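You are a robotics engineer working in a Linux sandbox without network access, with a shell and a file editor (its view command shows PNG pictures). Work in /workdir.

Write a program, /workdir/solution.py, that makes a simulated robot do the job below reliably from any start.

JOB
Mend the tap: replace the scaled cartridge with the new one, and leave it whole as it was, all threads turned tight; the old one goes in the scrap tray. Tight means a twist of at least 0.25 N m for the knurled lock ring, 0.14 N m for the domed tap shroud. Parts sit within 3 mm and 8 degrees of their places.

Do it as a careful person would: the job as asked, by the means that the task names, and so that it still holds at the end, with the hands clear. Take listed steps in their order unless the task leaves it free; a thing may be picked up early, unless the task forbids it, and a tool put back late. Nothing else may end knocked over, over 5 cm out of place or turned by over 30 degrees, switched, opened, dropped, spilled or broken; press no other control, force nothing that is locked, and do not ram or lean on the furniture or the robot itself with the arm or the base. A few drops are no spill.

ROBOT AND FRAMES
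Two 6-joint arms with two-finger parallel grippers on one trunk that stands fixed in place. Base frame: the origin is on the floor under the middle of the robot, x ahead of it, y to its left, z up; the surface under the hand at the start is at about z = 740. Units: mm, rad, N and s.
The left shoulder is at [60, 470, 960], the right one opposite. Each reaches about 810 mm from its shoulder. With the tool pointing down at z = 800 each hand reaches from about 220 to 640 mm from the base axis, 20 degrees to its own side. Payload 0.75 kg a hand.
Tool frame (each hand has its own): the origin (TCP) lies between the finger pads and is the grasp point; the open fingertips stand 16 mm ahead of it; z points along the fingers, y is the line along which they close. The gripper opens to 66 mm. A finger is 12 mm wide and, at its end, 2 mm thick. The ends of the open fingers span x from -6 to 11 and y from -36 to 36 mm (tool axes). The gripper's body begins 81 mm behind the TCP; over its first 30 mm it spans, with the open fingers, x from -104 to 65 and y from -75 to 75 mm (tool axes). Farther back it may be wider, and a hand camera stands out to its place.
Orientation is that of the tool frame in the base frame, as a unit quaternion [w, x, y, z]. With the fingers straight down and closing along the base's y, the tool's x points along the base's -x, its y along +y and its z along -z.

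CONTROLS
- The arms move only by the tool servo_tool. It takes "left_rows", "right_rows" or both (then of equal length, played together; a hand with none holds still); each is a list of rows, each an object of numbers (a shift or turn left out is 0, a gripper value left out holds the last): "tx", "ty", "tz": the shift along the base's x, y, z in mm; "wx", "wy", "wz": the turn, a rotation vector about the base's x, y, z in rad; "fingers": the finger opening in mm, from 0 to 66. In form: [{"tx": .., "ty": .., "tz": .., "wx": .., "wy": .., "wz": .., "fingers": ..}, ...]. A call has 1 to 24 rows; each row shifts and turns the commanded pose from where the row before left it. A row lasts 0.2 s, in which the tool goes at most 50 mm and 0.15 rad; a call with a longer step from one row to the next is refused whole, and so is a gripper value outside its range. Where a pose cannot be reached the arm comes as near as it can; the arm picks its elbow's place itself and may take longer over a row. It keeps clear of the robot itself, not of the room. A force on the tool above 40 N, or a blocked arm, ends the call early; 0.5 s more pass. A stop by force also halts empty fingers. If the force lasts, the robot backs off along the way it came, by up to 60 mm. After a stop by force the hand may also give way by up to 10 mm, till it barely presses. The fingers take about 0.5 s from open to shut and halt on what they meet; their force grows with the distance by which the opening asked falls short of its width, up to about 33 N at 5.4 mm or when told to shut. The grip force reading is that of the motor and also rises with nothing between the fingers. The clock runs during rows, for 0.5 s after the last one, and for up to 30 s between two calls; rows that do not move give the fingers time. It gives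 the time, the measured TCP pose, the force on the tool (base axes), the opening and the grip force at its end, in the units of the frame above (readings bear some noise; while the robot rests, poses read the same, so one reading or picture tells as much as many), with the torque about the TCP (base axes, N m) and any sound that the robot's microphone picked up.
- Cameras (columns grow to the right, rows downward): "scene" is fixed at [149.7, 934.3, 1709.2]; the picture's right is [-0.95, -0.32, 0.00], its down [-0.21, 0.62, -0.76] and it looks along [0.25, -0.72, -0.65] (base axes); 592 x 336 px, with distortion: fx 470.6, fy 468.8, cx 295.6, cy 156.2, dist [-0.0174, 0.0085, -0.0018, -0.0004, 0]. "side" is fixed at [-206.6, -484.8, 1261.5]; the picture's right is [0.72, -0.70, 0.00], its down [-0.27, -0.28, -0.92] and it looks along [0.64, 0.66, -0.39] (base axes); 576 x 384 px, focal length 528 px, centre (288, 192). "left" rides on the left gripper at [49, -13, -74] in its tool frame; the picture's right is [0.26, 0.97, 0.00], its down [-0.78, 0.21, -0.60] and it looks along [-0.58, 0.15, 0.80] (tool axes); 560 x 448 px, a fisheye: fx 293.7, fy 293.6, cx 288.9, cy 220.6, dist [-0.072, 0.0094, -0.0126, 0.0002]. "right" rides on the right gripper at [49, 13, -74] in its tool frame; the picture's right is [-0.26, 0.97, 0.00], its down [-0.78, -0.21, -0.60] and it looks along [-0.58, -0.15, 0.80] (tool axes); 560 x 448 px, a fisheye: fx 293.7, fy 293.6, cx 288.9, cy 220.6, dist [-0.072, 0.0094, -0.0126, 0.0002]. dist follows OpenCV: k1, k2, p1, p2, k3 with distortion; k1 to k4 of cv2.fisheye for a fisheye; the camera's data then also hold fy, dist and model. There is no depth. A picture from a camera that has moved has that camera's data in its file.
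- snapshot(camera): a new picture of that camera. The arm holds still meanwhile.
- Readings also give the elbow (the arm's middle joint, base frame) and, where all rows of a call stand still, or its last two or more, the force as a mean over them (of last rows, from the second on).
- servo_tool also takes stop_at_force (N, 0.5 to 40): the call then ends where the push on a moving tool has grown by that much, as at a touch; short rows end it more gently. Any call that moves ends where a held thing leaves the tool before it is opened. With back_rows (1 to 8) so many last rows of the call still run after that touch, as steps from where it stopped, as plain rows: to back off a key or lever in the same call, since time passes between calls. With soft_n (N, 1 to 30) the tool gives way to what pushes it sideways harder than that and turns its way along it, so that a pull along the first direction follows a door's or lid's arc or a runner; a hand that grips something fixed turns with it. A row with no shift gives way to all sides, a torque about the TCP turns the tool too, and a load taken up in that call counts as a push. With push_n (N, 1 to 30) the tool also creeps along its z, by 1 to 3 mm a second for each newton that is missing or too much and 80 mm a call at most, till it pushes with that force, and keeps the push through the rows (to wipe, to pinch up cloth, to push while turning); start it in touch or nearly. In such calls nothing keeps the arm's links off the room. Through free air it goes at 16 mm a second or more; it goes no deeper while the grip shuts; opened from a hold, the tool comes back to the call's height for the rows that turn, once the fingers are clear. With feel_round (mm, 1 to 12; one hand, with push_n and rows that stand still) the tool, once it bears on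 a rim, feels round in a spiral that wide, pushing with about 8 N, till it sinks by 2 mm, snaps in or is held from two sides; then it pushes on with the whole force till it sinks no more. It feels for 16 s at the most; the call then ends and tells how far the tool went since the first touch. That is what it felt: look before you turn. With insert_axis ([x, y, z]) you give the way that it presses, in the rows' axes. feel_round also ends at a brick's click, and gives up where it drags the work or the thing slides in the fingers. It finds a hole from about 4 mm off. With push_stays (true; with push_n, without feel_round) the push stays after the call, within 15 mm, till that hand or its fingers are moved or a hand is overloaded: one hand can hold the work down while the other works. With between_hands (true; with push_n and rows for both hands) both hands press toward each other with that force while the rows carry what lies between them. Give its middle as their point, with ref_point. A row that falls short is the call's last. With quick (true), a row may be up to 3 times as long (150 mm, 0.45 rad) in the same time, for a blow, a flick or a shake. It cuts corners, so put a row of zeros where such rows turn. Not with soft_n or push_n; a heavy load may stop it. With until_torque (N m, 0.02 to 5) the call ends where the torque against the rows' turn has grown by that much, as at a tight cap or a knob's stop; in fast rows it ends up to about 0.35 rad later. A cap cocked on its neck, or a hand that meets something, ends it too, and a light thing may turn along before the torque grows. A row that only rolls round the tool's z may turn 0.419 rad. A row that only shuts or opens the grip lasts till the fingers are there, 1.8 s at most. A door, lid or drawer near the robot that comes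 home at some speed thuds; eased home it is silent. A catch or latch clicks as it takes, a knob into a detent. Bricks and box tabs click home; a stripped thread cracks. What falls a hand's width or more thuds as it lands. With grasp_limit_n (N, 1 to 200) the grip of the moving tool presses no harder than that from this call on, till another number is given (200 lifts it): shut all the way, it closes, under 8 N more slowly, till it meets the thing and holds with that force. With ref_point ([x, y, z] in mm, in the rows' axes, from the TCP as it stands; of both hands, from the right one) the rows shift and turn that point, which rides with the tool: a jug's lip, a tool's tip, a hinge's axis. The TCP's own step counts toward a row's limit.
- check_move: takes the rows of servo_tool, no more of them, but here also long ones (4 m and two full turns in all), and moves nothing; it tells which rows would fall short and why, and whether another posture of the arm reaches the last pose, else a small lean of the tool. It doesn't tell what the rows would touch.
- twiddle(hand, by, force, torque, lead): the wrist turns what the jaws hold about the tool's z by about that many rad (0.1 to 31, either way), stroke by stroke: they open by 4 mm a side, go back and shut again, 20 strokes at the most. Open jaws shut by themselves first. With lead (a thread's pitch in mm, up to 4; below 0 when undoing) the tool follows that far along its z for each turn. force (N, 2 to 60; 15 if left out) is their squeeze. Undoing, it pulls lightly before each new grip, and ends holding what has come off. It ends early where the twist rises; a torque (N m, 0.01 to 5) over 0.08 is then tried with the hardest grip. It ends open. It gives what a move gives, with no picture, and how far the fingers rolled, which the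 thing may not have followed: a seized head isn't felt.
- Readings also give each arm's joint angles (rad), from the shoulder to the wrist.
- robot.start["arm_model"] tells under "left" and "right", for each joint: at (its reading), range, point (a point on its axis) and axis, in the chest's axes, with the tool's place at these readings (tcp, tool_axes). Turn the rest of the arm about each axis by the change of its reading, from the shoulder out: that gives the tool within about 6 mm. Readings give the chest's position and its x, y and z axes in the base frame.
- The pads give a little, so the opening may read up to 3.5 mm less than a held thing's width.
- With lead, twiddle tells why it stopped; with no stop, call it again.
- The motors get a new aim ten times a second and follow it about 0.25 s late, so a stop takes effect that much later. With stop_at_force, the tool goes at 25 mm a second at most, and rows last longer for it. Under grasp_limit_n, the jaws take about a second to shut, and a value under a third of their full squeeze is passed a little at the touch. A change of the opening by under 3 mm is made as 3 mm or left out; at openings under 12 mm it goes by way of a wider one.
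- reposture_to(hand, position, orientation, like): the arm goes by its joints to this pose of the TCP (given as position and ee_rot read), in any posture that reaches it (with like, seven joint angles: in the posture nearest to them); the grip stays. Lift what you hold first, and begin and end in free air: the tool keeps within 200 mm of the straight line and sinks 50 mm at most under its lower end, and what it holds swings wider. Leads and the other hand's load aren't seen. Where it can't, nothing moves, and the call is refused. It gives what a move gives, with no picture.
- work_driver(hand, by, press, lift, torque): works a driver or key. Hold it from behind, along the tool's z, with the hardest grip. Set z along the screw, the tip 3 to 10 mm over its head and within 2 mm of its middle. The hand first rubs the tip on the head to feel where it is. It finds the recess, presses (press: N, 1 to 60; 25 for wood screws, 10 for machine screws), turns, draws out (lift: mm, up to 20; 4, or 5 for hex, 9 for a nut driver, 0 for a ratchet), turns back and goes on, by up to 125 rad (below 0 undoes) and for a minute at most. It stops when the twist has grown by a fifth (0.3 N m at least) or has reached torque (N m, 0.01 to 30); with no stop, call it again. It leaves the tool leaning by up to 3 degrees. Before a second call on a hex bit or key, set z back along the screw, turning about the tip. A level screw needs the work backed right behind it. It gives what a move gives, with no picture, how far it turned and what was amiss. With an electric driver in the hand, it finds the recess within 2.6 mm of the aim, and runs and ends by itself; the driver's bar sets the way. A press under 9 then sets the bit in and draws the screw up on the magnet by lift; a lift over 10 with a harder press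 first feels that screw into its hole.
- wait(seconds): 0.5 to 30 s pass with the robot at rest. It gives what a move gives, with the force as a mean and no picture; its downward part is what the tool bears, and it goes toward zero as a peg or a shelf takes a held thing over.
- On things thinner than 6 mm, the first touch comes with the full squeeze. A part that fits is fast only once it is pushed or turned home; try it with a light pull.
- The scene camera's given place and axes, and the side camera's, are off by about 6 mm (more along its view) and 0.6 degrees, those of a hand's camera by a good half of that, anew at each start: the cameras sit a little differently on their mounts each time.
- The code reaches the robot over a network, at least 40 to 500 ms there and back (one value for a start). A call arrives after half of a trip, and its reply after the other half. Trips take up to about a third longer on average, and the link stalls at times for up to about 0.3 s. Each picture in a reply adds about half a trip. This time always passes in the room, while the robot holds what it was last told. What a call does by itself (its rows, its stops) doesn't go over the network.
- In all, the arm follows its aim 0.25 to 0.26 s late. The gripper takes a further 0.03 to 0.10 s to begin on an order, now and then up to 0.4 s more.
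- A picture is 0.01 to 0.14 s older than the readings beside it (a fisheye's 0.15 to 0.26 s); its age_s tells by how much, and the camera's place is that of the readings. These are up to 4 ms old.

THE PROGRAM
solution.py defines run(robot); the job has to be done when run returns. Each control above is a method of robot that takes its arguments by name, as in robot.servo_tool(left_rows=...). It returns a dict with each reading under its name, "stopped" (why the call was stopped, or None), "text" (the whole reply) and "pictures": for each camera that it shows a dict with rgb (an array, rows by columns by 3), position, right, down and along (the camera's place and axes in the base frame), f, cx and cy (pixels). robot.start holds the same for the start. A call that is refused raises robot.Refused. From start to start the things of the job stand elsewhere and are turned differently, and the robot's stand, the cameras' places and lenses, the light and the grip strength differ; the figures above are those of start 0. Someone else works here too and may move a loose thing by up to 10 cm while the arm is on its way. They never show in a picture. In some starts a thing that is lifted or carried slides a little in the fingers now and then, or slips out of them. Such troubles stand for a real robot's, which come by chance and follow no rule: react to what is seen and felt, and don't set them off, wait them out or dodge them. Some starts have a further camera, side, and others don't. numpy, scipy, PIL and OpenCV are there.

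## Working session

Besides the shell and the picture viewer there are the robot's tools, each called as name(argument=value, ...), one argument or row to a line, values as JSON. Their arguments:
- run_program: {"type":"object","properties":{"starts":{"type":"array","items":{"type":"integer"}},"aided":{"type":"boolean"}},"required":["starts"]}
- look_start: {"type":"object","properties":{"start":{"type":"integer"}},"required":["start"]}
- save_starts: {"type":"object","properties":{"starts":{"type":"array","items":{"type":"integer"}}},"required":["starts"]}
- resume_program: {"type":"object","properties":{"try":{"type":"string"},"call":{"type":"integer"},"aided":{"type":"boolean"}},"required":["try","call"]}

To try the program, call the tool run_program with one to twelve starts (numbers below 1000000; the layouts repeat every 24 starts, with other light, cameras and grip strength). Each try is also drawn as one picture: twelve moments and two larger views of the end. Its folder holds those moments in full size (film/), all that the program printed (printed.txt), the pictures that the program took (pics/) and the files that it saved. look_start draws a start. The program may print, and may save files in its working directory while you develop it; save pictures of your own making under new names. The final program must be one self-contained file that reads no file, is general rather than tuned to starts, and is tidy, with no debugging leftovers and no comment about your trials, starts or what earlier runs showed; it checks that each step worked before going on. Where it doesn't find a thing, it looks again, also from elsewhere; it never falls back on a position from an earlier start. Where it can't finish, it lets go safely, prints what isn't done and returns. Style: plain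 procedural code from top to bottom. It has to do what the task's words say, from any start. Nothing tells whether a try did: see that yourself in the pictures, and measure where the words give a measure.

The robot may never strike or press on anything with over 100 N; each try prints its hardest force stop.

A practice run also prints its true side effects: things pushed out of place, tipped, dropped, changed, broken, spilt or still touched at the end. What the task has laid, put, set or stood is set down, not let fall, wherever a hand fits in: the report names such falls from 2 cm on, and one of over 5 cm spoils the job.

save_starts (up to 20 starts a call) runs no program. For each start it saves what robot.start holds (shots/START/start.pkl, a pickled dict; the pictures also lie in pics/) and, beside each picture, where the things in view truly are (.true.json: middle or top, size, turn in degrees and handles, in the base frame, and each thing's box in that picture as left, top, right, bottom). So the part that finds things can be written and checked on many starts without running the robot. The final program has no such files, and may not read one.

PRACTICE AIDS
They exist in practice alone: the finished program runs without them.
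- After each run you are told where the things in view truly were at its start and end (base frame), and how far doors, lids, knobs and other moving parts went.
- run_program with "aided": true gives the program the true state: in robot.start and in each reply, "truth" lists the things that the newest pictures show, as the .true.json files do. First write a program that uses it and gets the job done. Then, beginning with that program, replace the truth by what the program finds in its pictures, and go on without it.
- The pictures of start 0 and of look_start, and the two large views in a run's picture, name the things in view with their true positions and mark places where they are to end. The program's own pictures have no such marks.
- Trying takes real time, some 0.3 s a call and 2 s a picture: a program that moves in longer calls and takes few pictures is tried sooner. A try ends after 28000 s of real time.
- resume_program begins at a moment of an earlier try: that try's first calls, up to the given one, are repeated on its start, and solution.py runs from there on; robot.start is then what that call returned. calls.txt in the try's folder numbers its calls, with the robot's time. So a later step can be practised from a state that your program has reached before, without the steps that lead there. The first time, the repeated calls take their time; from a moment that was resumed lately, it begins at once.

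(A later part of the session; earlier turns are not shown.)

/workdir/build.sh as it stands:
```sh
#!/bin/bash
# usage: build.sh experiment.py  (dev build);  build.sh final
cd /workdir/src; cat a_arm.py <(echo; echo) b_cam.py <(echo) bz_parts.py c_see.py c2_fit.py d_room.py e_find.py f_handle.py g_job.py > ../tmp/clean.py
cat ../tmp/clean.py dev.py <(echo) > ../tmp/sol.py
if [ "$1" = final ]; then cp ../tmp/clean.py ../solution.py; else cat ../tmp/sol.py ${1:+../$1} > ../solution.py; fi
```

```bash
cd /workdir && cat src/f_handle.py src/c2_fit.py
```

```text
# ---------------------------------------------------------------- handling parts
LEANS = (0.0, 0.2, -0.2, 0.35, -0.35, 0.5, -0.5, 0.6, -0.6, 0.7, -0.7, 0.8, 0.9)


def holds(part):
    """Where a resting part can be gripped: a point and a line of closing in its frame, the opening, and a cost."""
    if part is not LEVER:
        level = bearing(part.R[2]) + np.pi / 2
        ways = [(UP * part.hold, heading(level + angle), part.width, 0) for angle in np.arange(0, 6.2, np.pi / 16)]
        ends = [UP * part.height / 2 + heading(level) * shift for shift in (-12, 12) if part.pitch]
        return ways + [(point, side * UP, part.height - 1, 6) for point in ends for side in (-1, 1)]
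    best = np.pi / 2 if tilt_of(part.R) < 1.0 else 0.87
    ways = [(UP * part.hold, heading(side * angle), part.width, 3 * abs(angle - best))
            for angle in (0.87, 1.2, np.pi / 2) for side in (-1, 1)]
    ways += [(np.array([45, 0, 18]), UP, 7.0, 0), (np.array([70, 0, 18]), UP, 7.0, 3), (UP * 12.5, UP, 23.5, 2)]
    ways += [(np.array([x, 0, 18]), heading(np.pi / 2), 12.0, cost) for x, cost in ((45, 3), (70, 5))]
    return [(point, side * line, width, cost) for point, line, width, cost in ways for side in (-1, 1)]


def opening_for(width):
    return min(OPEN, width + 22)


def grip_pose(part, point, R):
    """Where the TCP has to be to grip a part at this point of it, without the fingertips reaching below the part."""
    p = part.p + part.R @ point - R @ [0 if part.pitch else PAD_X - 1, 0, TIP - 8]
    lowest = part.p[2] + (part.hull @ part.R[2]).min() + part.margin
    return p + UP * max(0, lowest - p[2] - (finger_tips(OPEN) @ R[2]).min())


def grip_axes(part, line, lean):
    y = part.R @ line
    z = turn(-y * lean) @ unit(y * y[2] - UP)
    return np.array([np.cross(y, z), y, z]).T


def grips(hand, part, lean):
    """The ways in which a hand can grip a resting part at this lean, the best first. In tight spots it opens less."""
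    posts, found = obstacles(part), []
    for point, line, width, cost in holds(part):
        R = grip_axes(part, line, lean)
        p = grip_pose(part, point, R)
        for opening, extra in ((opening_for(width), 0), (width + 11, 4)) if abs(R[2, 1]) < 0.5 else ():
            extra += awkwardness(hand, p, R, hand_points(opening), posts) + abs(lean) + 5 * abs(R[2, 1])
            if np.isfinite(extra):
                found.append(SimpleNamespace(cost=cost + extra, hand=hand, point=point, line=line, width=width,
                                             opening=opening, lean=lean, held=((part.p - p) @ R, R.T @ part.R)))
                break
    return sorted(found, key=lambda grip: grip.cost)


def best_placing(hand, part, held, width, goal, least=np.inf):
    """The best pose from which a hand can leave its load at a goal (upright, lying or upside down), or None."""
    offset, axes = held
    hull, posts = offset + part.hull @ axes.T, obstacles(part)
    points, middle = np.vstack([hand_points(opening_for(width)), hull]), middle_of(part, offset, axes)
    swing, best = unit(np.cross(UP, axes[:, 2])), None
    for lying, tipping in ((0, part.tipping), (1, 0.25), (2, 0)):
        angle = np.arccos(np.clip(-axes[2, 2], -1, 1)) - lying * np.pi / 2
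        for tilt in np.arange(0, tipping + 0.01, 0.05):
            lean = angle - np.sign(angle) * tilt
            level = DOWN @ turn(swing * lean)
            depth = -min((hull @ level[2]).min(), (finger_tips(opening_for(width)) @ level[2]).min() - 0.5)
            base = 8 * lying + 4 * tilt + abs(lean)
            if abs(lean) > 0.92 or base > least or lying == 1 and depth + middle @ level[2] > part.radius + 10:
                continue
            for roll in np.arange(-2.8, 2.9, 0.2):
                R = about_z(outward(hand, goal) + roll) @ level
                p = at(goal - R @ middle, goal[2] + depth)
                cost = base + lying * abs(R @ axes[:, 2] @ heading(outward(hand, goal)))
                cost += awkwardness(hand, p, R, points, posts) if cost < least else 0
                if cost < least:
                    least, best = cost, SimpleNamespace(cost=cost, p=p, R=R)
    return best


def close_on(hand, part, width):
    """Grip a part and note how it lies in the hand."""
    part.gripped = set_fingers(hand, 0, grasp_limit_n=part.squeeze)
    if abs(part.gripped - width) > 2.5:
        let_go(hand, width)
        raise Trouble("the fingers did not close on the %s" % part.name)
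    p, R = tool(hand)
    part.held = ((part.p - p) @ R, R.T @ part.R)


def let_go(hand, width):
    relax(hand)
    set_fingers(hand, opening_for(width))
    S.load[hand] = None


def in_hand(hand):
    """Check that a hand still has its load, and note where that is. A cartridge that slides is caught by its stem."""
    part, width = S.load[hand], width_of(hand)
    if part in (OLD, NEW) and 7 < width < 15 < part.gripped:
        part.held, part.gripped = (part.held[0] - part.held[1][:, 2] * 21, part.held[1]), width
    if abs(width - part.gripped) > 3:
        raise Trouble("the %s has slipped" % part.name)
    p, R = tool(hand)
    part.p, part.R = p + R @ part.held[0], R @ part.held[1]
    return part.p


def made_out(fit):
    return fit.edges > 0.25


def see_load(hand):
    """Measure how the load lies in the hand. A slide is believed only if it explains the picture clearly better."""
    part, view = S.load[hand], look(hand)
    middle, (p, R) = middle_of(part, in_hand(hand), part.R), tool(hand)
    loose = [1.5, 0.6, 1.5, 0.015, 0.06, spin_spread(part)]
    pitched = [turn(R[:, 1] * pitch) @ part.R for pitch in np.arange(-0.6, 0.61, 0.15)]
    guesses = [(middle - axes[:, 2] * part.height / 2 + grid(8, 0, 14) @ R.T, axes) for axes in pitched]
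    fit = refine(part, [view], part.p, part.R, [0.8, 0.6, 0.5, 0.01, 0.02, spin_spread(part)], R)
    for slid in refine(part, [view], part.p, part.R, loose, R), best_fit(part, [view], guesses, loose, R, keep=5):
        fit = slid if slid.edges > fit.edges + 0.025 else fit
    if made_out(fit):
        part.held = ((fit.p - p) @ R, R.T @ fit.R)
        in_hand(hand)


def clear_of(part, p, R):
    """The place back along the tool's z at which the fingertips are clear of a part."""
    return p + R[:, 2] * (((part.p + part.hull @ part.R.T - p) @ R[:, 2]).min() - TIP - 18)


def pick_up(part, grip):
    hand = grip.hand
    use(hand)
    R = grip_axes(part, grip.line, grip.lean)
    travel(hand, clear_of(part, grip_pose(part, grip.point, R), R), R)
    set_fingers(hand, grip.opening)
    if not locate(part, [look(hand)]):
        raise Trouble("the %s is not where it was" % part.name)
    R = grip_axes(part, grip.line, grip.lean)
    p = grip_pose(part, grip.point, R)
    above = clear_of(part, p, R) + R[:, 2] * 8
    move(hand, above, R)
    trim(hand, above, R, across=1.5, along=3, angle=0.03)
    move(hand, p - R[:, 2] * 3, R, step=8)
    trim(hand, p, R)
    close_on(hand, part, grip.width)
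    part.place, S.load[hand] = "hand", part
    move(hand, p - R[:, 2] * 25, R, step=12)


def placing_of(hand, goal):
    part = S.load[hand]
    placing = best_placing(hand, part, part.held, part.gripped, goal)
    if not placing:
        raise Trouble("the %s cannot be put down there" % part.name)
    return placing


def set_down(hand, goal):
    """Lower the load till it rests at a goal, let go, and see how it has come to rest."""
    part = S.load[hand]
    placing = placing_of(hand, goal)
    travel(hand, placing.p + UP * 25, placing.R)
    see_load(hand)
    placing = placing_of(hand, goal)
    p, R = placing.p, placing.R
    if np.linalg.norm(turn_vector(R @ tool(hand)[1].T)) > 0.3:
        travel(hand, p + UP * 25, R)
    move(hand, p + UP * 10, R, step=8)
    trim(hand, p + UP * 8, R, across=2, along=2, angle=0.03)
    for push in (1, 3, 5, 7):
        before = in_hand(hand)[2]
        move(hand, p - UP * push, R, step=3, rest=2, free=False)
        if before - in_hand(hand)[2] < 0.4 or tool(hand)[0][2] < p[2] + 0.6:
            break
    if tool(hand)[0][2] > p[2] + 6:
        raise Trouble("something is in the way of the %s" % part.name)
    let_go(hand, part.gripped)
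    part.place = "table"
    move(hand, clear_of(part, p, R), R, step=12)
    stands = tilt_of(part.R) < 0.08
    if stands:
        part.p, part.R = at(part.p, goal[2]), about_z(bearing(part.R[:, 0]))
    if not (stands and locate(part, [look(hand)])):
        search(part)


def carry(part, goals):
    """Take a resting part to the first of these goals that suits, as upright as may be. Tells if there was a way."""
    least, choice = np.inf, None
    for hand, lean in product(HANDS, LEANS):
        for grip, (rank, goal) in product(grips(hand, part, lean)[:4 if part is LEVER else 2], enumerate(goals)):
            cost = grip.cost + 4 * rank
            if cost < least and apart(goal, S.shoulder[hand]) < 740:
                placing = best_placing(hand, part, grip.held, grip.width, goal, least - cost)
                if placing:
                    least, choice = cost + placing.cost, (grip, goal)
    if choice:
        grip, goal = choice
        pick_up(part, grip)
        set_down(grip.hand, goal)
    return choice is not None


def ferry(part, *goals):
    """Carry a resting part to one of these goals or else to a free place. Parts that hem it in are carried off."""
    loose = [other for other in PARTS if other is not part and other.place == "table" and not in_tray(other)]
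    gaps = [(room(part.p + part.hull @ part.R.T, posts_for(other)), other) for other in loose]
    neighbours = [other for gap, other in sorted(gaps, key=lambda pair: pair[0]) if gap < 50]
    while not carry(part, [*goals, *spots_for(part)]):
        if not neighbours:
            raise Trouble("no hand can take hold of the %s" % part.name)
        other = neighbours.pop(0)
        search(other)
        carry(other, spots_for(other))


# ---------------------------------------------------------------- fitting a part to pictures
def unhidden(view):
    """Where the fingers, which are dark and reach in from below, leave the picture free."""
    if "free" not in view.maps:
        dark = (blur(colours(view), 1.5).max(2) < 78).astype(np.uint8)
        labels = cv2.connectedComponents(cv2.morphologyEx(dark, cv2.MORPH_OPEN, np.ones((21, 21))))[1]
        fingers = np.isin(labels, labels[-1][labels[-1] > 0]).astype(np.uint8)
        fingers = cv2.dilate(fingers, np.ones((31, 31))) & dark
        view.maps["free"] = 1 - cv2.dilate(fingers, np.ones((7, 7))).astype(np.float32)
    return view.maps["free"]


def edge_map(view, sigma):
    """For each pixel the strength of an edge and twice the angle of its normal, as a vector."""
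    if sigma not in view.maps:
        level = blur(colours(view) / 150, sigma)
        gx, gy = (cv2.Scharr(level, -1, *order, scale=sigma / 32) for order in ((1, 0), (0, 1)))
        strength = np.sqrt((gx ** 2 + gy ** 2).sum(2)) + 1e-6
        scale = strength * (cv2.dilate(strength, np.ones((2 * int(2 * sigma) + 1,) * 2)) + 0.025)
        doubled = np.dstack([(gx ** 2 - gy ** 2).sum(2), 2 * (gx * gy).sum(2)])
        view.maps[sigma] = doubled * (unhidden(view) / scale)[..., None]
    return view.maps[sigma]


def evidence(part, views, p, R, sigma):
    """For each of some similar poses the share of the part's edges that the views show, and the share of its colour."""
    p, R = np.reshape(p, (-1, 3)), np.reshape(R, (-1, 3, 3))
    middle, axes = p.mean(0), R[0]
    found, total = np.zeros((2, len(p))), np.full((2, 1), 1e-6)
    for view in views:
        points, tangents, skin, area = outline(part, (view.p - middle) @ axes, 2.0 if sigma < 1.5 else 4.0)
        ends = [project(view, middle + (points + side * tangents) @ axes.T) for side in (-0.5, 0.5)]
        du, dv = (ends[1] - ends[0]).T
        length = np.hypot(du, dv) + 1e-6
        at_edges, at_skin = (project(view, p[:, None] + local @ R.transpose(0, 2, 1)) for local in (points, skin))
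        edges = sample(edge_map(view, sigma), at_edges)
        colour = sample(likeness(view, part.colour) * unhidden(view), at_skin)
        found += edges[..., 0] @ ((dv * dv - du * du) / length) - edges[..., 1] @ (2 * du * dv / length), colour @ area
        total[0] += length @ sample(unhidden(view) * 0.7 + 0.3, ends[0][None], 0.3)[0]
        total[1] += area.sum()
    return found / total


def refine(part, views, p, R, spread, frame=np.eye(3), sigmas=(2, 2, 2, 1, 1, 1, 1, 1, 1, 1)):
    """The best pose near this one, and its shares. The spread is of shifts and turns about the middle, in a frame."""
    chance = np.random.default_rng(0)
    mean, covariance = np.zeros(6), np.diag(np.square(spread))
    for sigma in sigmas:
        tries = np.vstack([mean, chance.multivariate_normal(mean, covariance, 250)])
        axes = Rotation.from_rotvec(tries[:, 3:] @ frame.T).as_matrix() @ R
        places = middle_of(part, p, R) + tries[:, :3] @ frame.T - axes[..., 2] * part.height / 2
        edges, colour = evidence(part, views, places, axes, sigma)
        score = edges + 0.1 * (sigma - 1) * colour - 0.005 * ((tries / (np.array(spread) + 1e-9)) ** 2).sum(1)
        best = tries[np.argsort(score)[-25:]]
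        covariance = 0.25 * covariance + 0.75 * (best - mean).T @ (best - mean) / len(best)
        mean = best.mean(0)
    return SimpleNamespace(p=places[0], R=axes[0], edges=edges[0], colour=colour[0], score=edges[0] + 0.25 * colour[0])


def best_fit(part, views, guesses, spread, frame=np.eye(3), keep=4):
    """The best pose from some guesses, each of which is a list of places with one set of axes."""
    rough = []
    for places, R in guesses:
        edges, colour = evidence(part, views, places, R, 3)
        rough.append((max(edges + 0.3 * colour), places[np.argmax(edges + 0.3 * colour)], R))
    rough.sort(key=lambda guess: -guess[0])
    return max((refine(part, views, p, R, spread, frame) for _, p, R in rough[:keep]), key=lambda fit: fit.score)


def grid(x, y, z, step=2.0):
    """Shifts by up to so much along three axes."""
    shifts = [np.arange(-(reach // step), reach // step + 1) * step for reach in (x, y, z)]
    return np.stack(np.meshgrid(*shifts), -1).reshape(-1, 3)


def stances(part):
    """Axes with which a part may come to rest, lying or leaning."""
    if part is LEVER:
        ways = [np.eye(3), turn([np.pi, 0, 0])]
        ways += [turn([0, 0.147, 0]) @ turn([side * np.pi / 2, 0, 0]) for side in (-1, 1)]
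        return [about_z(yaw) @ way for way in ways for yaw in np.arange(0, 6.28, 0.13)]
    last = np.pi / 2 if part in (WASHER, LIMIT) else 2.0 if part in (OLD, NEW) else np.pi
    return [about_z(yaw) @ turn([0, tilt, 0]) for tilt in np.arange(0, last + 0.01, np.pi / 8)
            for yaw in spaced(0, 2 * np.pi, 0.25 / (np.sin(tilt) + 0.01))]


def fit_resting(part, views, xy, reach):
    """How a part lies, if it rests anyhow near this point."""
    middles = at(xy, 0) + grid(reach, reach, 0, 3.0)
    middles[:, 2] = [floor_under(middle) for middle in middles]
    guesses = [(middles - at(R[:2, 2] * part.height / 2, (part.hull @ R[2]).min()), R) for R in stances(part)]
    return best_fit(part, views, guesses, [2, 2, 2, 0.12, 0.12, 0.15], keep=8)
```

```bash
cd /workdir && cat src/dev.py; cat tmp/fend.py; cat tmp/finj.py; cat tmp/g12.py; cat tmp/g4.py; cat tmp/ed.py; cat tmp/off.py
```

```text
# ---- development helpers
import resource, pickle, os, time, sys, builtins, traceback
np.set_printoptions(suppress=True,precision=2,linewidth=200)
LOG=[]; VIEWS=[]; DEPTH=[0]
def print(*a):
    t=' '.join(map(str,a))
    if hasattr(S,'robot'): open('full.txt','a').write(' '*DEPTH[0]+t+'\n')
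    if not hasattr(S,'robot') or '!!' in t or t.startswith(('Trying','Giving','The tap','Not')): builtins.print((('#%d '%S.robot.n) if hasattr(S,'robot') else '')+t[:(200 if hasattr(S,'robot') else 2000)])
class Rec:
    def __init__(s,robot,n0=0):
        s.r=robot; s.start=robot.start; s.Refused=robot.Refused; s.n=n0; s.truth={t['name']:t for t in robot.start.get('truth',[]) or [] if 'centre' in t}; s.fresh=set()
    def __getattr__(s,n):
        def f(**k):
            r=getattr(s.r,n)(**k); s.n+=1
            LOG.append((s.n,n,k,{a:b for a,b in r.items() if a!='pictures'}))
            x=extra(r)
            if x and ('heard' in x or 'stop' in x or 'left the' in x or 'out of reach' in x) and 'until_torque' not in k: print('   ~#%d'%s.n,x[:160])
            if r.get('truth'): s.fresh=set()
            for t in r.get('truth',[]) or []:
                if 'centre' in t: s.truth[t['name']]=t; s.fresh.add(t['name'])
            return r
        return f
def slim(v):
    d=dict(vars(v)); d.pop('rgb',None); d.pop('bare',None); d.pop('maps',None); d['picture']=dict(d['picture']); return d
def fat(d):
    v=make_view(d['picture'],d['p'],d['R']); vars(v).update(d)
    if not hasattr(S,'robot') and not os.environ.get('LEAN'): v.rgb=colours(v)
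    return v
_look=look
def look(hand):
    v=_look(hand); f=sys._getframe(1); v.tag=f.f_code.co_name; names=[]
    while f: 
        if 'part' in f.f_locals and hasattr(f.f_locals['part'],'name'): names.append(f.f_locals['part'].name)
        f=f.f_back
    v.part=names[0] if names else ''; v.tag+=' '+v.part; v.i=len(VIEWS)
    v.n=S.robot.n; v.tool=tool(hand); v.truth=dict(S.robot.truth); v.parts={p.name:(p.p.copy(),p.R.copy(),p.place,getattr(p,'held',None)) for p in PARTS if hasattr(p,'p')}; VIEWS.append(slim(v)); return v
def checkpoint(name):
    d={k:v for k,v in vars(S).items() if k not in('robot','views','ties','reading','parts')}
    d['load']={h:(p.name if p else None) for h,p in getattr(S,'load',{}).items()}; d['parts']=[{k:v for k,v in vars(p).items() if k in('p','R','place','held','gripped')} for p in PARTS]; d['truth']=dict(S.robot.truth)
    d.pop('chart')
    if not os.path.exists('base.pkl'): pickle.dump((S.chart,[]),open('base.pkl','wb'))
    pickle.dump((S.robot.n,d),open('ck_%s.pkl'%name,'wb')); print('CK',name,S.robot.n)
_finish_survey=finish_survey
def finish_survey(hand):
    _finish_survey(hand)
    if hasattr(S,'robot'): pickle.dump((S.chart,[slim(v) for v in S.views]),open('base.pkl','wb'))
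def loadck(path):
    c=pickle.load(open(path,'rb')); vars(S).update(c[1]); S.ties={'left':[],'right':[]}
    S.chart,views=pickle.load(open(os.path.dirname(path)+'/base.pkl','rb'))
    for p,d in zip(PARTS,S.parts):
        for k in ('p','R','place','held','gripped'):
            if k in d: setattr(p,k,d[k])
    S.load={h:([p for p in PARTS if p.name==n][0] if n else None) for h,n in S.load.items()}
    if not isinstance(S.tray,tuple): S.tray=(S.tray,S.tray_yaw)
    S.snapped=False
    S.views=[fat(v) for v in views] if not hasattr(S,'light') else []; return c[0]
def restore(robot,path):
    S.light=1; n=loadck(path); S.robot=Rec(robot,n); S.reading=robot.start; S.robot.truth=S.truth
    if 'left_position' not in S.reading: S.reading=S.robot.wait(seconds=0.5)
def dump():
    pickle.dump(LOG,open('log.pkl','wb')); pickle.dump(VIEWS,open('views.pkl','wb')); pickle.dump(FITS,open('fits.pkl','wb'))
def show(tag,h='left'):
    r=S.reading; p,R=tool(h)
    print('%s #%d'%(tag,S.robot.n),'p',p.round(1),'tilt',np.degrees(R[:2,2]).round(1),'yaw %.1f'%np.degrees(bearing(-R[:,0])),'F',r[h+'_ft_force'],'M',r[h+'_moment'],'w',r[h+'_grip_width'],r[h+'_gripper_force'],extra(r))
def extra(r):
    return ' | '.join(l for l in r.get('text','').split('\n') if not l.startswith(('time','left_','right_','chest','left joints','right joints','truth','stops so far')))[:300]
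def truth_of(part):
    """true middle (in the calibrated frame), spin bearing, tilt (deg)"""
    t=[t for t in S.robot.truth.values() if part.name in t['name']]
    if not t or t[0]['name'] not in S.robot.fresh: return None
    t=t[0]; c=np.array(t['centre'],float); yaw=np.radians(t['yaw'])
    if t['tilt']<10:
        if part in(OLD,NEW): c=c-1.5*heading(yaw-np.pi/2)
        if part is LEVER: c=c-36*heading(yaw-np.pi/2)
    ta=min([(470,135),(520,135),(470,85)],key=lambda a:apart(a,S.axis))
    return at(S.axis,0)+about_z(S.yaw)@(c-[*ta,0]),yaw-np.pi/2+S.yaw,t['tilt']
FITS=[]; LAST=[None]
_convincing=convincing; _made_out=made_out
def made_out(fit): return convincing(sys._getframe(1).f_locals['part'],fit,lambda part,fit:_made_out(fit))
def convincing(part,fit,test=None):
    ok=(test or _convincing)(part,fit); who=sys._getframe(2 if test else 1).f_code.co_name
    if hasattr(S,'robot') and LAST[0] is not fit:
        LAST[0]=fit; m=middle_of(part,fit.p,fit.R); t=truth_of(part); cmp=''
        if t: cmp='| true d %s tilt %s'%((t[0]-m).round(1),t[2])+(' dyaw %.0f'%np.degrees(wrap(t[1]-bearing(fit.R[:,0]))) if len(part.boxes) and t[2]<10 else '')
        print('fit',who,part.name,'v%d'%(len(VIEWS)-1),'OK' if ok else 'NO','e %.2f c %.2f'%(fit.edges,fit.colour),'mid',m.round(1),'tilt %.1f'%np.degrees(tilt_of(fit.R)),'moved',(m-middle_of(part,part.p,part.R)).round(1),cmp)
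        FITS.append((who,part.name,len(VIEWS)-1,ok,fit.p.copy(),fit.R.copy(),fit.edges,fit.colour,t))
    return ok
def brief(x):
    if hasattr(x,'name'): return x.name
    if hasattr(x,'lean'): return '%s lean %.2f cost %.1f'%(x.hand,x.lean,x.cost)
    if isinstance(x,np.ndarray): return str(x.round(0)) if x.size<4 else 'R'
    if isinstance(x,(list,tuple)): return '['+' '.join(map(brief,x))+']'
    return getattr(x,'__name__',str(x))
def traced(name):
    f=globals()[name]
    def g(*a,**k):
        if not hasattr(S,'robot'): return f(*a,**k)
        print('%s(%s) #%d'%(name,', '.join(map(brief,a)),S.robot.n)); DEPTH[0]+=1
        try:
            r=f(*a,**k)
            if name in('sink',): print('->',r,'z-seat %.1f'%(a[0].p[2]-a[0].seat))
            return r
        finally: DEPTH[0]-=1
    g.__name__=name; globals()[name]=g
for _n in 'take_off scrap put_on ferry carry pick_up set_down search found_near unscrew draw_off sink screw_on press_home free_hand'.split(): traced(_n)
_persist=persist; NSTEP=[0]
def persist(step,part):
    checkpoint('s%d'%NSTEP[0]); NSTEP[0]+=1; return _persist(step,part)
_run=run
def guarded(f):
    t=time.process_time()
    try: f()
    except Trouble as e: print('!! TROUBLE',e)
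    except Exception:
        builtins.print(traceback.format_exc()[-900:])
    finally:
        print('cpu %.0f calls %d views %d mem %d'%(time.process_time()-t,S.robot.n,len(VIEWS),resource.getrusage(0).ru_maxrss/1000)); dump()
def run(robot): guarded(lambda:_run(Rec(robot)))
STEPS=[(take_off, part) for part in [*STACK[::-1], OLD]] + [(scrap, OLD)] + [(put_on, part) for part in [NEW, *STACK]]
def resume(robot,run,k,last=13):
    restore(robot,'/workdir/runs/%s/ck_s%d.pkl'%(run,k)); NSTEP[0]=k
    def f():
        for s in STEPS[k:last]: persist(*s)
        stow(S.working)
    guarded(f)
CASES={'035_start80':(8,9),'035_start81':(7,8),'035_start82':(6,7),'035_start87':(1,2)}
def which(robot):
    best=[]
    for r in CASES:
        for n,name,k,rep in pickle.load(open('/workdir/runs/%s/log.pkl'%r,'rb')):
            if 'left_position' in rep: best.append((np.abs(np.subtract(rep['left_position']+rep['right_position'],robot.start['left_position']+robot.start['right_position'])).sum()+abs(rep['time']-robot.start['time']),r,n))
    return min(best)[1:]
def run(robot):
    r,n=which(robot); k,last=CASES[r]
    restore(robot,'/workdir/runs/%s/ck_s%d.pkl'%(r,k)); NSTEP[0]=k; S.robot.n=n
    V=[v for v in pickle.load(open('/workdir/runs/%s/views.pkl'%r,'rb')) if v['n']<=n]
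    for p in PARTS: p.p,p.R,p.place,_=V[-1]['parts'][p.name]
    S.aim={h:joints(h) for h in HANDS}; S.load={h:None for h in HANDS}; S.working=V[-1]['hand']
    def f():
        search(STEPS[k][1])
        for s in STEPS[k:last] if k>1 else [(fetch,SHROUD)]: persist(*s)
        free_hand(S.working)
        stow(S.working)
    guarded(f)
_travel=travel; RNG=[None]; DROPS={}
def travel(hand,p,R):
    part=S.load[hand]
    if RNG[0] is None: RNG[0]=np.random.default_rng(int(abs(S.axis[0])*1000))
    here,R0=tool(hand)
    if part is not None and apart(here,p)>60 and DROPS.get(part.name,0)<2 and RNG[0].random()<0.25:
        DROPS[part.name]=DROPS.get(part.name,0)+1
        poses=way(hand,p,R,10); q,Rq=poses[int(RNG[0].uniform(0.05,1)*len(poses))]
        q=at(q,max(q[2],clear_height(hand,q,Rq,obstacles()))); _travel(hand,q,Rq); in_hand(hand)
        print('!! drop',part.name[:8],(part.p-at(S.axis,740)).round())
        r=S.robot.servo_tool(**{hand+'_rows':[{'fingers':min(66,part.gripped+8)},{},{},{},{},{}]})
        S.reading=S.robot.servo_tool(**{hand+'_rows':[{'fingers':0},{},{}]}); S.aim[hand]=S.aim[hand]
        raise Trouble('slip')
    return _travel(hand,p,R)
_search=search
def search(part):
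    _search(part); t=truth_of(part)
    if DROPS.get(part.name): print('!!  at',part.place,(middle_of(part,part.p,part.R)-at(S.axis,740)).round(),'tilt %.0f'%np.degrees(tilt_of(part.R)),t and t[2])
from g4 import *
V=state('035_start87')
views=[fat(V[i]) for i in range(5,11)]
print([s.round().tolist() for s in sightings(SHROUD,views,np.array([440,176,950.]))][:10])
ims=[]
for r in sorted(glob.glob('/workdir/runs/03[145]_start*'))[:24]:
    ch=pickle.load(open(r+'/base.pkl','rb'))[0]; h=np.uint8(ch[1]==0); c=cv2.morphologyEx(h,cv2.MORPH_OPEN,np.ones((151,151)))
    im=np.dstack([255-h*155+c*155,255-h*155,255-h*155])[::-1,::-1]; ims.append(label(cv2.resize(im,None,fx=0.28,fy=0.28,interpolation=cv2.INTER_AREA),r[-2:]))
Image.fromarray(np.vstack([np.hstack(ims[i:i+6]) for i in range(0,24,6)])).save('g1.png')
from off import *
import time
def state(run):
    ck=sorted(glob.glob('/workdir/runs/%s/ck_s*.pkl'%run),key=lambda s:int(s.split('_s')[-1][:-4]))[-1]
    S.light=1; loadck(ck); V=raw(run)
    for p in PARTS:
        p.p,p.R,p.place,_=V[-1]['parts'][p.name]
        if p.place=='lost': p.place='table'
    return V
if __name__=='__main__':
  for run,part in (('035_start80',WASHER),('035_start81',NEW),('035_start82',OLD)):
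    state(run)
    print(run,[(p.name[:6],p.place,middle_of(p,p.p,p.R).round().tolist()) for p in PARTS],part.R[:,2])
    for hand in HANDS:
        print(hand,[(l,[round(g.cost,1) for g in grips(hand,part,l)[:2]]) for l in LEANS])
def ed(f,*pairs):
    p='/workdir/src/'+f; s=open(p).read()
    for a,b in zip(pairs[::2],pairs[1::2]):
        assert s.count(a)==1,(f,s.count(a),a[:70]); s=s.replace(a,b)
    open(p,'w').write(s)
def fn(f,name,new):
    import re
    p='/workdir/src/'+f; s=open(p).read()
    m=re.search(r'^def %s\(.*?(?=^\S|\Z)'%name,s[:],re.S|re.M)
    i=s.index('\ndef %s('%name)+1; m=re.search(r'^\S',s[s.index('\n',i)+1:],re.M); j=s.index('\n',i)+1+m.start() if m else len(s)
    open(p,'w').write(s[:i]+(new.strip('\n')+'\n\n\n' if new.strip() else '')+s[j:])
# offline helpers on top of the solution library
import sys,pickle,glob,json
sys.path.insert(0,'/workdir/tmp')
exec(open('/workdir/tmp/sol.py').read())
from PIL import Image,ImageDraw
from vis import tile
def loadviews(run):
    return [fat(v) for v in pickle.load(open('/workdir/runs/%s/views.pkl'%run,'rb'))]
def u8(a,g=1.0): return np.clip(a*g,0,255).astype(np.uint8)
def top(v,c,z,half,res,cubic=True):
    g=np.arange(-half,half+1e-6,res); X,Y=np.meshgrid(-g,-g,indexing='ij')
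    uv=project(v,np.dstack([X+c[0],Y+c[1],np.full(X.shape,z)])).astype(np.float32)
    return cv2.remap(v.rgb,uv[...,0],uv[...,1],cv2.INTER_CUBIC)
def side(v,c,z0,z1,half,res):
    # vertical plane through c facing the camera
    d=at(c,0)-at(v.p,0); d/=np.linalg.norm(d); r=np.cross(d,UP)
    U,Z=np.meshgrid(np.arange(-half,half+1e-6,res),np.arange(z1,z0-1e-6,-res))
    uv=project(v,at(c,0)+U[...,None]*r+Z[...,None]*UP).astype(np.float32)
    return cv2.remap(v.rgb,uv[...,0],uv[...,1],cv2.INTER_CUBIC)
def label(im,t):
    im=np.ascontiguousarray(im); cv2.putText(im,str(t),(3,14),cv2.FONT_HERSHEY_SIMPLEX,0.45,(255,255,0),1,cv2.LINE_AA); return im
def raw(run): return pickle.load(open('/workdir/runs/%s/views.pkl'%run,'rb'))
def byname(n): return [p for p in PARTS if p.name in n or n in p.name][0]
def overlay(v,part,p,R,size=300,half=None,draw=True):
    c=project(v,p+R[:,2]*part.height/2); d=np.linalg.norm(v.p-p-R[:,2]*part.height/2)
    half=half or 293*1.5*max(part.radius,part.height/2)/d+6; k=size/2/half
    M=np.float32([[k,0,size/2-k*c[0]],[0,k,size/2-k*c[1]]]); im=cv2.warpAffine(u8(v.rgb),M,(size,size),flags=cv2.INTER_CUBIC)
    if draw:
        for u in project(v,p+outline(part,(v.p-p)@R)[0]@R.T): cv2.circle(im,tuple(np.int32((k*(u-c)+size/2)*16)),14,(255,0,255),-1,cv2.LINE_AA,4)
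    return im
```

```bash
cd /workdir && ./build.sh && cat src/c_see.py && grep -n "found_near\|search\|drop\|!!" runs/042_start89/full.txt | tail -50
```

```text
# ---------------------------------------------------------------- the tap's block and the tray
BLOCK_TOP = 768.0
BLOCK_HALF = np.array([54, 64])
SCREWS = np.array([[42, 52, 0], [42, -52, 0], [-42, 52, 0], [-42, -52, 0]])
TRAY_RIM, TRAY_FLOOR = 762.0, 744.0
TRAY_HALF = np.array([65, 55])


def ramp(value, low, high):
    return np.clip((value - low) / (high - low), 0, 1)


def likeness(view, colour):
    """For each pixel how much it looks like this colour."""
    if colour not in view.maps:
        r, g, b = np.moveaxis(np.log((blur(colours(view), 0.8) + 8) / 153), -1, 0)
        warm, yellow = r - g, g - b
        grey = ramp(warm, -0.25, -0.17) * ramp(warm, 0.06, -0.02) * ramp(abs(yellow + 0.03), 0.14, 0.08)
        view.maps[colour] = dict(
            red=ramp(warm, 0.3, 0.45) * ramp(yellow, 0.22, 0.14),
            blue=ramp(yellow, -0.2, -0.35),
            brass=ramp(yellow, 0.08, 0.18) * ramp(yellow - 1.5 * warm, 0.2, 0.35),
            brown=(ramp(yellow - 0.3 * warm, 0.03, 0.1) * ramp(warm, -0.15, -0.03)
                   * ramp(yellow - 1.5 * warm, 0.45, 0.3)),
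            white=np.maximum(grey * ramp(g, 0.0, 0.2), ramp(r, 0.05, 0.15) * ramp(b, 0.15, 0.3)),
            chrome=np.maximum(grey * ramp(g, -1.0, -0.7), ramp(r, 0.0, 0.1) * ramp(b, 0.15, 0.3)))[colour]
    return view.maps[colour]


def plan(view, image, centre, z, half, grain):
    """An image of a view as seen from above on a level plane, with x along the rows and y along the columns."""
    steps = np.arange(-half, half + grain / 2, grain)
    points = np.stack(np.broadcast_arrays(centre[0] + steps[:, None], centre[1] + steps, z), -1)
    ahead = (points - view.p) @ view.R[:, 2] > 0.35 * np.linalg.norm(points - view.p, axis=2)
    return sample(image, project(view, points)) * ahead


def colour_plan(views, colour, centre, z, half, grain):
    """The share of the views of each cell of a plan in which it has this colour."""
    found = sum(plan(view, likeness(view, colour) * unhidden(view), centre, z, half, grain) for view in views)
    return found / np.maximum(sum(plan(view, unhidden(view), centre, z, half, grain) for view in views), 1)


def peak(score, centre, grain):
    """Where a plan's score is highest, finer than its grain, and how high."""
    i, j = np.clip(np.unravel_index(score.argmax(), score.shape), 1, np.array(score.shape) - 2)
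    fine = [np.clip((s[2] - s[0]) / (2 * (2 * s[1] - s[0] - s[2]) + 1e-9), -1, 1)
            for s in (score[i - 1:i + 2, j], score[i, j - 1:j + 2])]
    return np.asarray(centre[:2]) + (np.array([i, j]) + fine - (np.array(score.shape) - 1) / 2) * grain, score[i, j]


def ring_mean(image, inner, outer, grain):
    """For each cell of a plan the mean over a ring round it."""
    steps = np.arange(-int(outer / grain) - 1, int(outer / grain) + 2) * grain
    radius = np.hypot(steps[:, None], steps)
    kernel = np.clip(np.minimum(radius - inner if inner else outer, outer - radius) / grain + 0.5, 0, 1)
    return cv2.filter2D(image.astype(np.float32), -1, kernel / kernel.sum(), borderType=cv2.BORDER_CONSTANT)


def shifted(image, offset, grain):
    """A plan in which each cell holds what lies at this offset from it."""
    matrix = np.float32([[1, 0, -offset[1] / grain], [0, 1, -offset[0] / grain]])
    return cv2.warpAffine(image, matrix, image.shape[::-1])


def find_block(views):
    """Roughly where the tap's wooden block stands, or None."""
    centre = (440, 100)
    xy, score = peak(ring_mean(colour_plan(views, "brown", centre, BLOCK_TOP, 279, 3), 25, 66, 3), centre, 3)
    return xy if score > 0.3 else None


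def find_tap(views, near):
    """The tap's axis and its turn (but for a half turn), from the four screws of its block, or None."""
    def screw_marks(view, centre, half, grain):
        blue, wood = (plan(view, image, centre, BLOCK_TOP + 0.5, half, grain)
                      for image in (colours(view)[..., 2], likeness(view, "brown")))
        pale = ring_mean(blue, 0, 3.5, grain) - ring_mean(blue, 4.5, 7, grain)
        return np.clip(pale / 80, 0, None) * (ring_mean(wood, 6, 8.5, grain) > 0.75)

    marks = sum(screw_marks(view, near, 110, 1) for view in views)
    tries = [(*peak(sum(np.sqrt(shifted(marks, about_z(yaw) @ screw, 1)) for screw in SCREWS), near, 1), yaw)
             for yaw in np.arange(-np.pi / 2, np.pi / 2, 0.03)]
    axis, _, yaw = max(tries, key=lambda found: found[1])
    seen, model = [], []
    for screw in SCREWS:
        expected = axis + (about_z(yaw) @ screw)[:2]
        for view in views:
            marks = screw_marks(view, expected, 13, 0.25)
            place, score = peak(marks, expected, 0.25)
            if score > 0.5 and apart(place, expected) < 3 and cv2.erode(marks, np.ones((5, 5))).max() > 0.75 * score:
                seen.append(place)
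                model.append(screw)
    if len({tuple(screw) for screw in model}) < 3:
        return None
    fit = robust_fit(lambda x: (x[:2] + (model @ about_z(x[2] / 1000).T)[:, :2] - seen).ravel(), lambda x: 0 * x,
                     [*axis, yaw * 1000], (1, 0.5, 0.3))
    return fit[:2], fit[2] / 1000


def find_tray(views):
    """The middle and the turn of the red tray, or None."""
    centre, half = np.array([450, 0]), 400
    red = (colour_plan(views, "red", centre, TRAY_RIM - 4, half, 2) > 0.5).astype(np.uint8)
    red = cv2.morphologyEx(red, cv2.MORPH_OPEN, np.ones((3, 3)))
    for contour in cv2.findContours(red, cv2.RETR_EXTERNAL, cv2.CHAIN_APPROX_SIMPLE)[0]:
        corners = cv2.boxPoints(cv2.minAreaRect(contour))[:, ::-1] * 2 + centre - half
        sides = sorted([corners[1] - corners[0], corners[2] - corners[1]], key=np.linalg.norm, reverse=True)
        if np.all(abs(np.linalg.norm(sides, axis=1) - 2 * TRAY_HALF) < 16):
            return corners.mean(0), bearing(sides[0])
    return None


def lies_on(xy, middle, yaw, half):
    return np.all(abs((at(xy, 0) - at(middle, 0)) @ about_z(yaw))[:2] < half)


def floor_under(xy):
    """The height of the block, the tray's floor or the table."""
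    if lies_on(xy, S.axis, S.yaw, BLOCK_HALF):
        return BLOCK_TOP
    return TRAY_FLOOR if S.tray and lies_on(xy, *S.tray, TRAY_HALF) else TABLE


155:search(thrust washer) #923
156: found_near(thrust washer, [194 184]) #945
157:  fit found_near thrust washer v153 OK e 0.35 c 0.81 mid [198.  203.4 758. ] tilt 95.9 moved [-213.1   10.5  -86.1] | true d [221.3 -12.7   0. ] tilt 121
158:!!  at table [-319.   70.   18.] tilt 84 121
163:  search(shroud) #956
164:   found_near(shroud, [179. 242. 767.]) #956
165:    fit found_near shroud v156 NO e 0.21 c 0.20 mid [188.6 231.2 767.7] tilt 85.2 moved [  9.3 -10.7   0.7] | true d [  9.7 -43.1  -1.7] tilt 90
166:   found_near(shroud, [182 248]) #989
167:    fit found_near shroud v165 OK e 0.31 c 0.33 mid [179.1 241.9 766.5] tilt 80.7 moved [-0.2 -0.  -0.4] | true d [ 19.2 -53.8  -0.5] tilt 90
168:  !!  at table [-338.  108.   27.] tilt 81 90
173:search(thrust washer) #1004
174: found_near(thrust washer, [198. 203. 758.]) #1004
175:  fit found_near thrust washer v168 NO e 0.21 c 0.81 mid [201.1 185.1 758.9] tilt 101.3 moved [  3.1 -18.3   0.9] | true d [218.2   5.6  -0.9] tilt 121
176: found_near(thrust washer, [194 184]) #1036
177:  fit found_near thrust washer v177 OK e 0.35 c 0.80 mid [197.5 203.7 759. ] tilt 94.9 moved [-0.5  0.3  1. ] | true d [221.8 -13.   -1. ] tilt 121
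178:!!  at table [-320.   70.   19.] tilt 85 121
183:  search(shroud) #1046
184:   found_near(shroud, [179. 242. 767.]) #1046
185:    fit found_near shroud v180 OK e 0.29 c 0.25 mid [178.6 235.9 766.8] tilt 81.5 moved [-0.5 -5.9  0.2] | true d [ 19.7 -47.9  -0.8] tilt 90
186:  !!  at table [-339.  102.   27.] tilt 81 90
191:search(thrust washer) #1060
192: found_near(thrust washer, [197. 204. 759.]) #1060
193:  fit found_near thrust washer v183 OK e 0.35 c 0.83 mid [196.8 201.3 757.5] tilt 100.3 moved [-0.6 -2.4 -1.4] | true d [222.5 -10.6   0.5] tilt 121
194:!!  at table [-320.   68.   18.] tilt 80 121
199:  search(shroud) #1070
200:   found_near(shroud, [179. 236. 767.]) #1070
201:    fit found_near shroud v186 NO e 0.17 c 0.44 mid [199.6 207.3 771.2] tilt 138.0 moved [ 21.  -28.7   4.5] | true d [ -1.3 -19.2  -5.2] tilt 90
202:   found_near(shroud, [182 248]) #1104
203:    fit found_near shroud v195 NO e 0.22 c 0.23 mid [190.  231.9 767.2] tilt 85.4 moved [11.4 -4.   0.4] | true d [  8.3 -43.9  -1.2] tilt 90
204:   found_near(shroud, [182 136]) #1114
205:    fit found_near shroud v198 NO e 0.15 c 0.34 mid [196.7 160.6 769.9] tilt 123.9 moved [ 18.1 -75.3   3.1] | true d [ 1.5 27.4 -3.9] tilt 90
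206:   found_near(shroud, [210 104]) #1125
207:    fit found_near shroud v201 NO e 0.12 c 0.34 mid [198.3 131.2 767.2] tilt 94.6 moved [  19.7 -104.8    0.5] | true d [-0.  56.8 -1.2] tilt 90
208:   found_near(shroud, [194 316]) #1136
209:    fit found_near shroud v204 OK e 0.36 c 0.58 mid [175.7 331.6 763.5] tilt 85.1 moved [-2.9 95.6 -3.3] | true d [  22.5 -143.5    2.5] tilt 90
210:  !!  at table [-341.  198.   23.] tilt 85 90
216:search(thrust washer) #1156
217: found_near(thrust washer, [197. 201. 758.]) #1156
218:  fit found_near thrust washer v208 NO e 0.20 c 0.81 mid [200.8 191.4 757.1] tilt 70.0 moved [ 4.  -9.9 -0.4] | true d [218.5  -0.7   0.9] tilt 121
219: found_near(thrust washer, [194 188]) #1190
220:  fit found_near thrust washer v217 OK e 0.38 c 0.74 mid [196.6 203.6 761.1] tilt 96.9 moved [-0.2  2.3  3.5] | true d [222.7 -12.9  -3.1] tilt 121
221:!!  at table [-321.   70.   21.] tilt 83 121
228:search(thrust washer) #1204
229: found_near(thrust washer, [197. 204. 761.]) #1204
230:  fit found_near thrust washer v220 OK e 0.36 c 0.87 mid [196.8 201.3 757.3] tilt 100.8 moved [ 0.2 -2.3 -3.8] | true d [222.4 -10.6   0.7] tilt 121
231:!!  at table [-320.   68.   17.] tilt 79 121
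238:search(thrust washer) #1219
239: found_near(thrust washer, [197. 201. 757.]) #1219
240:  fit found_near thrust washer v223 OK e 0.38 c 0.86 mid [197.2 201.9 757.2] tilt 99.0 moved [ 0.4  0.6 -0.1] | true d [222.1 -11.2   0.8] tilt 121
241:!!  at table [-320.   68.   17.] tilt 81 121
```

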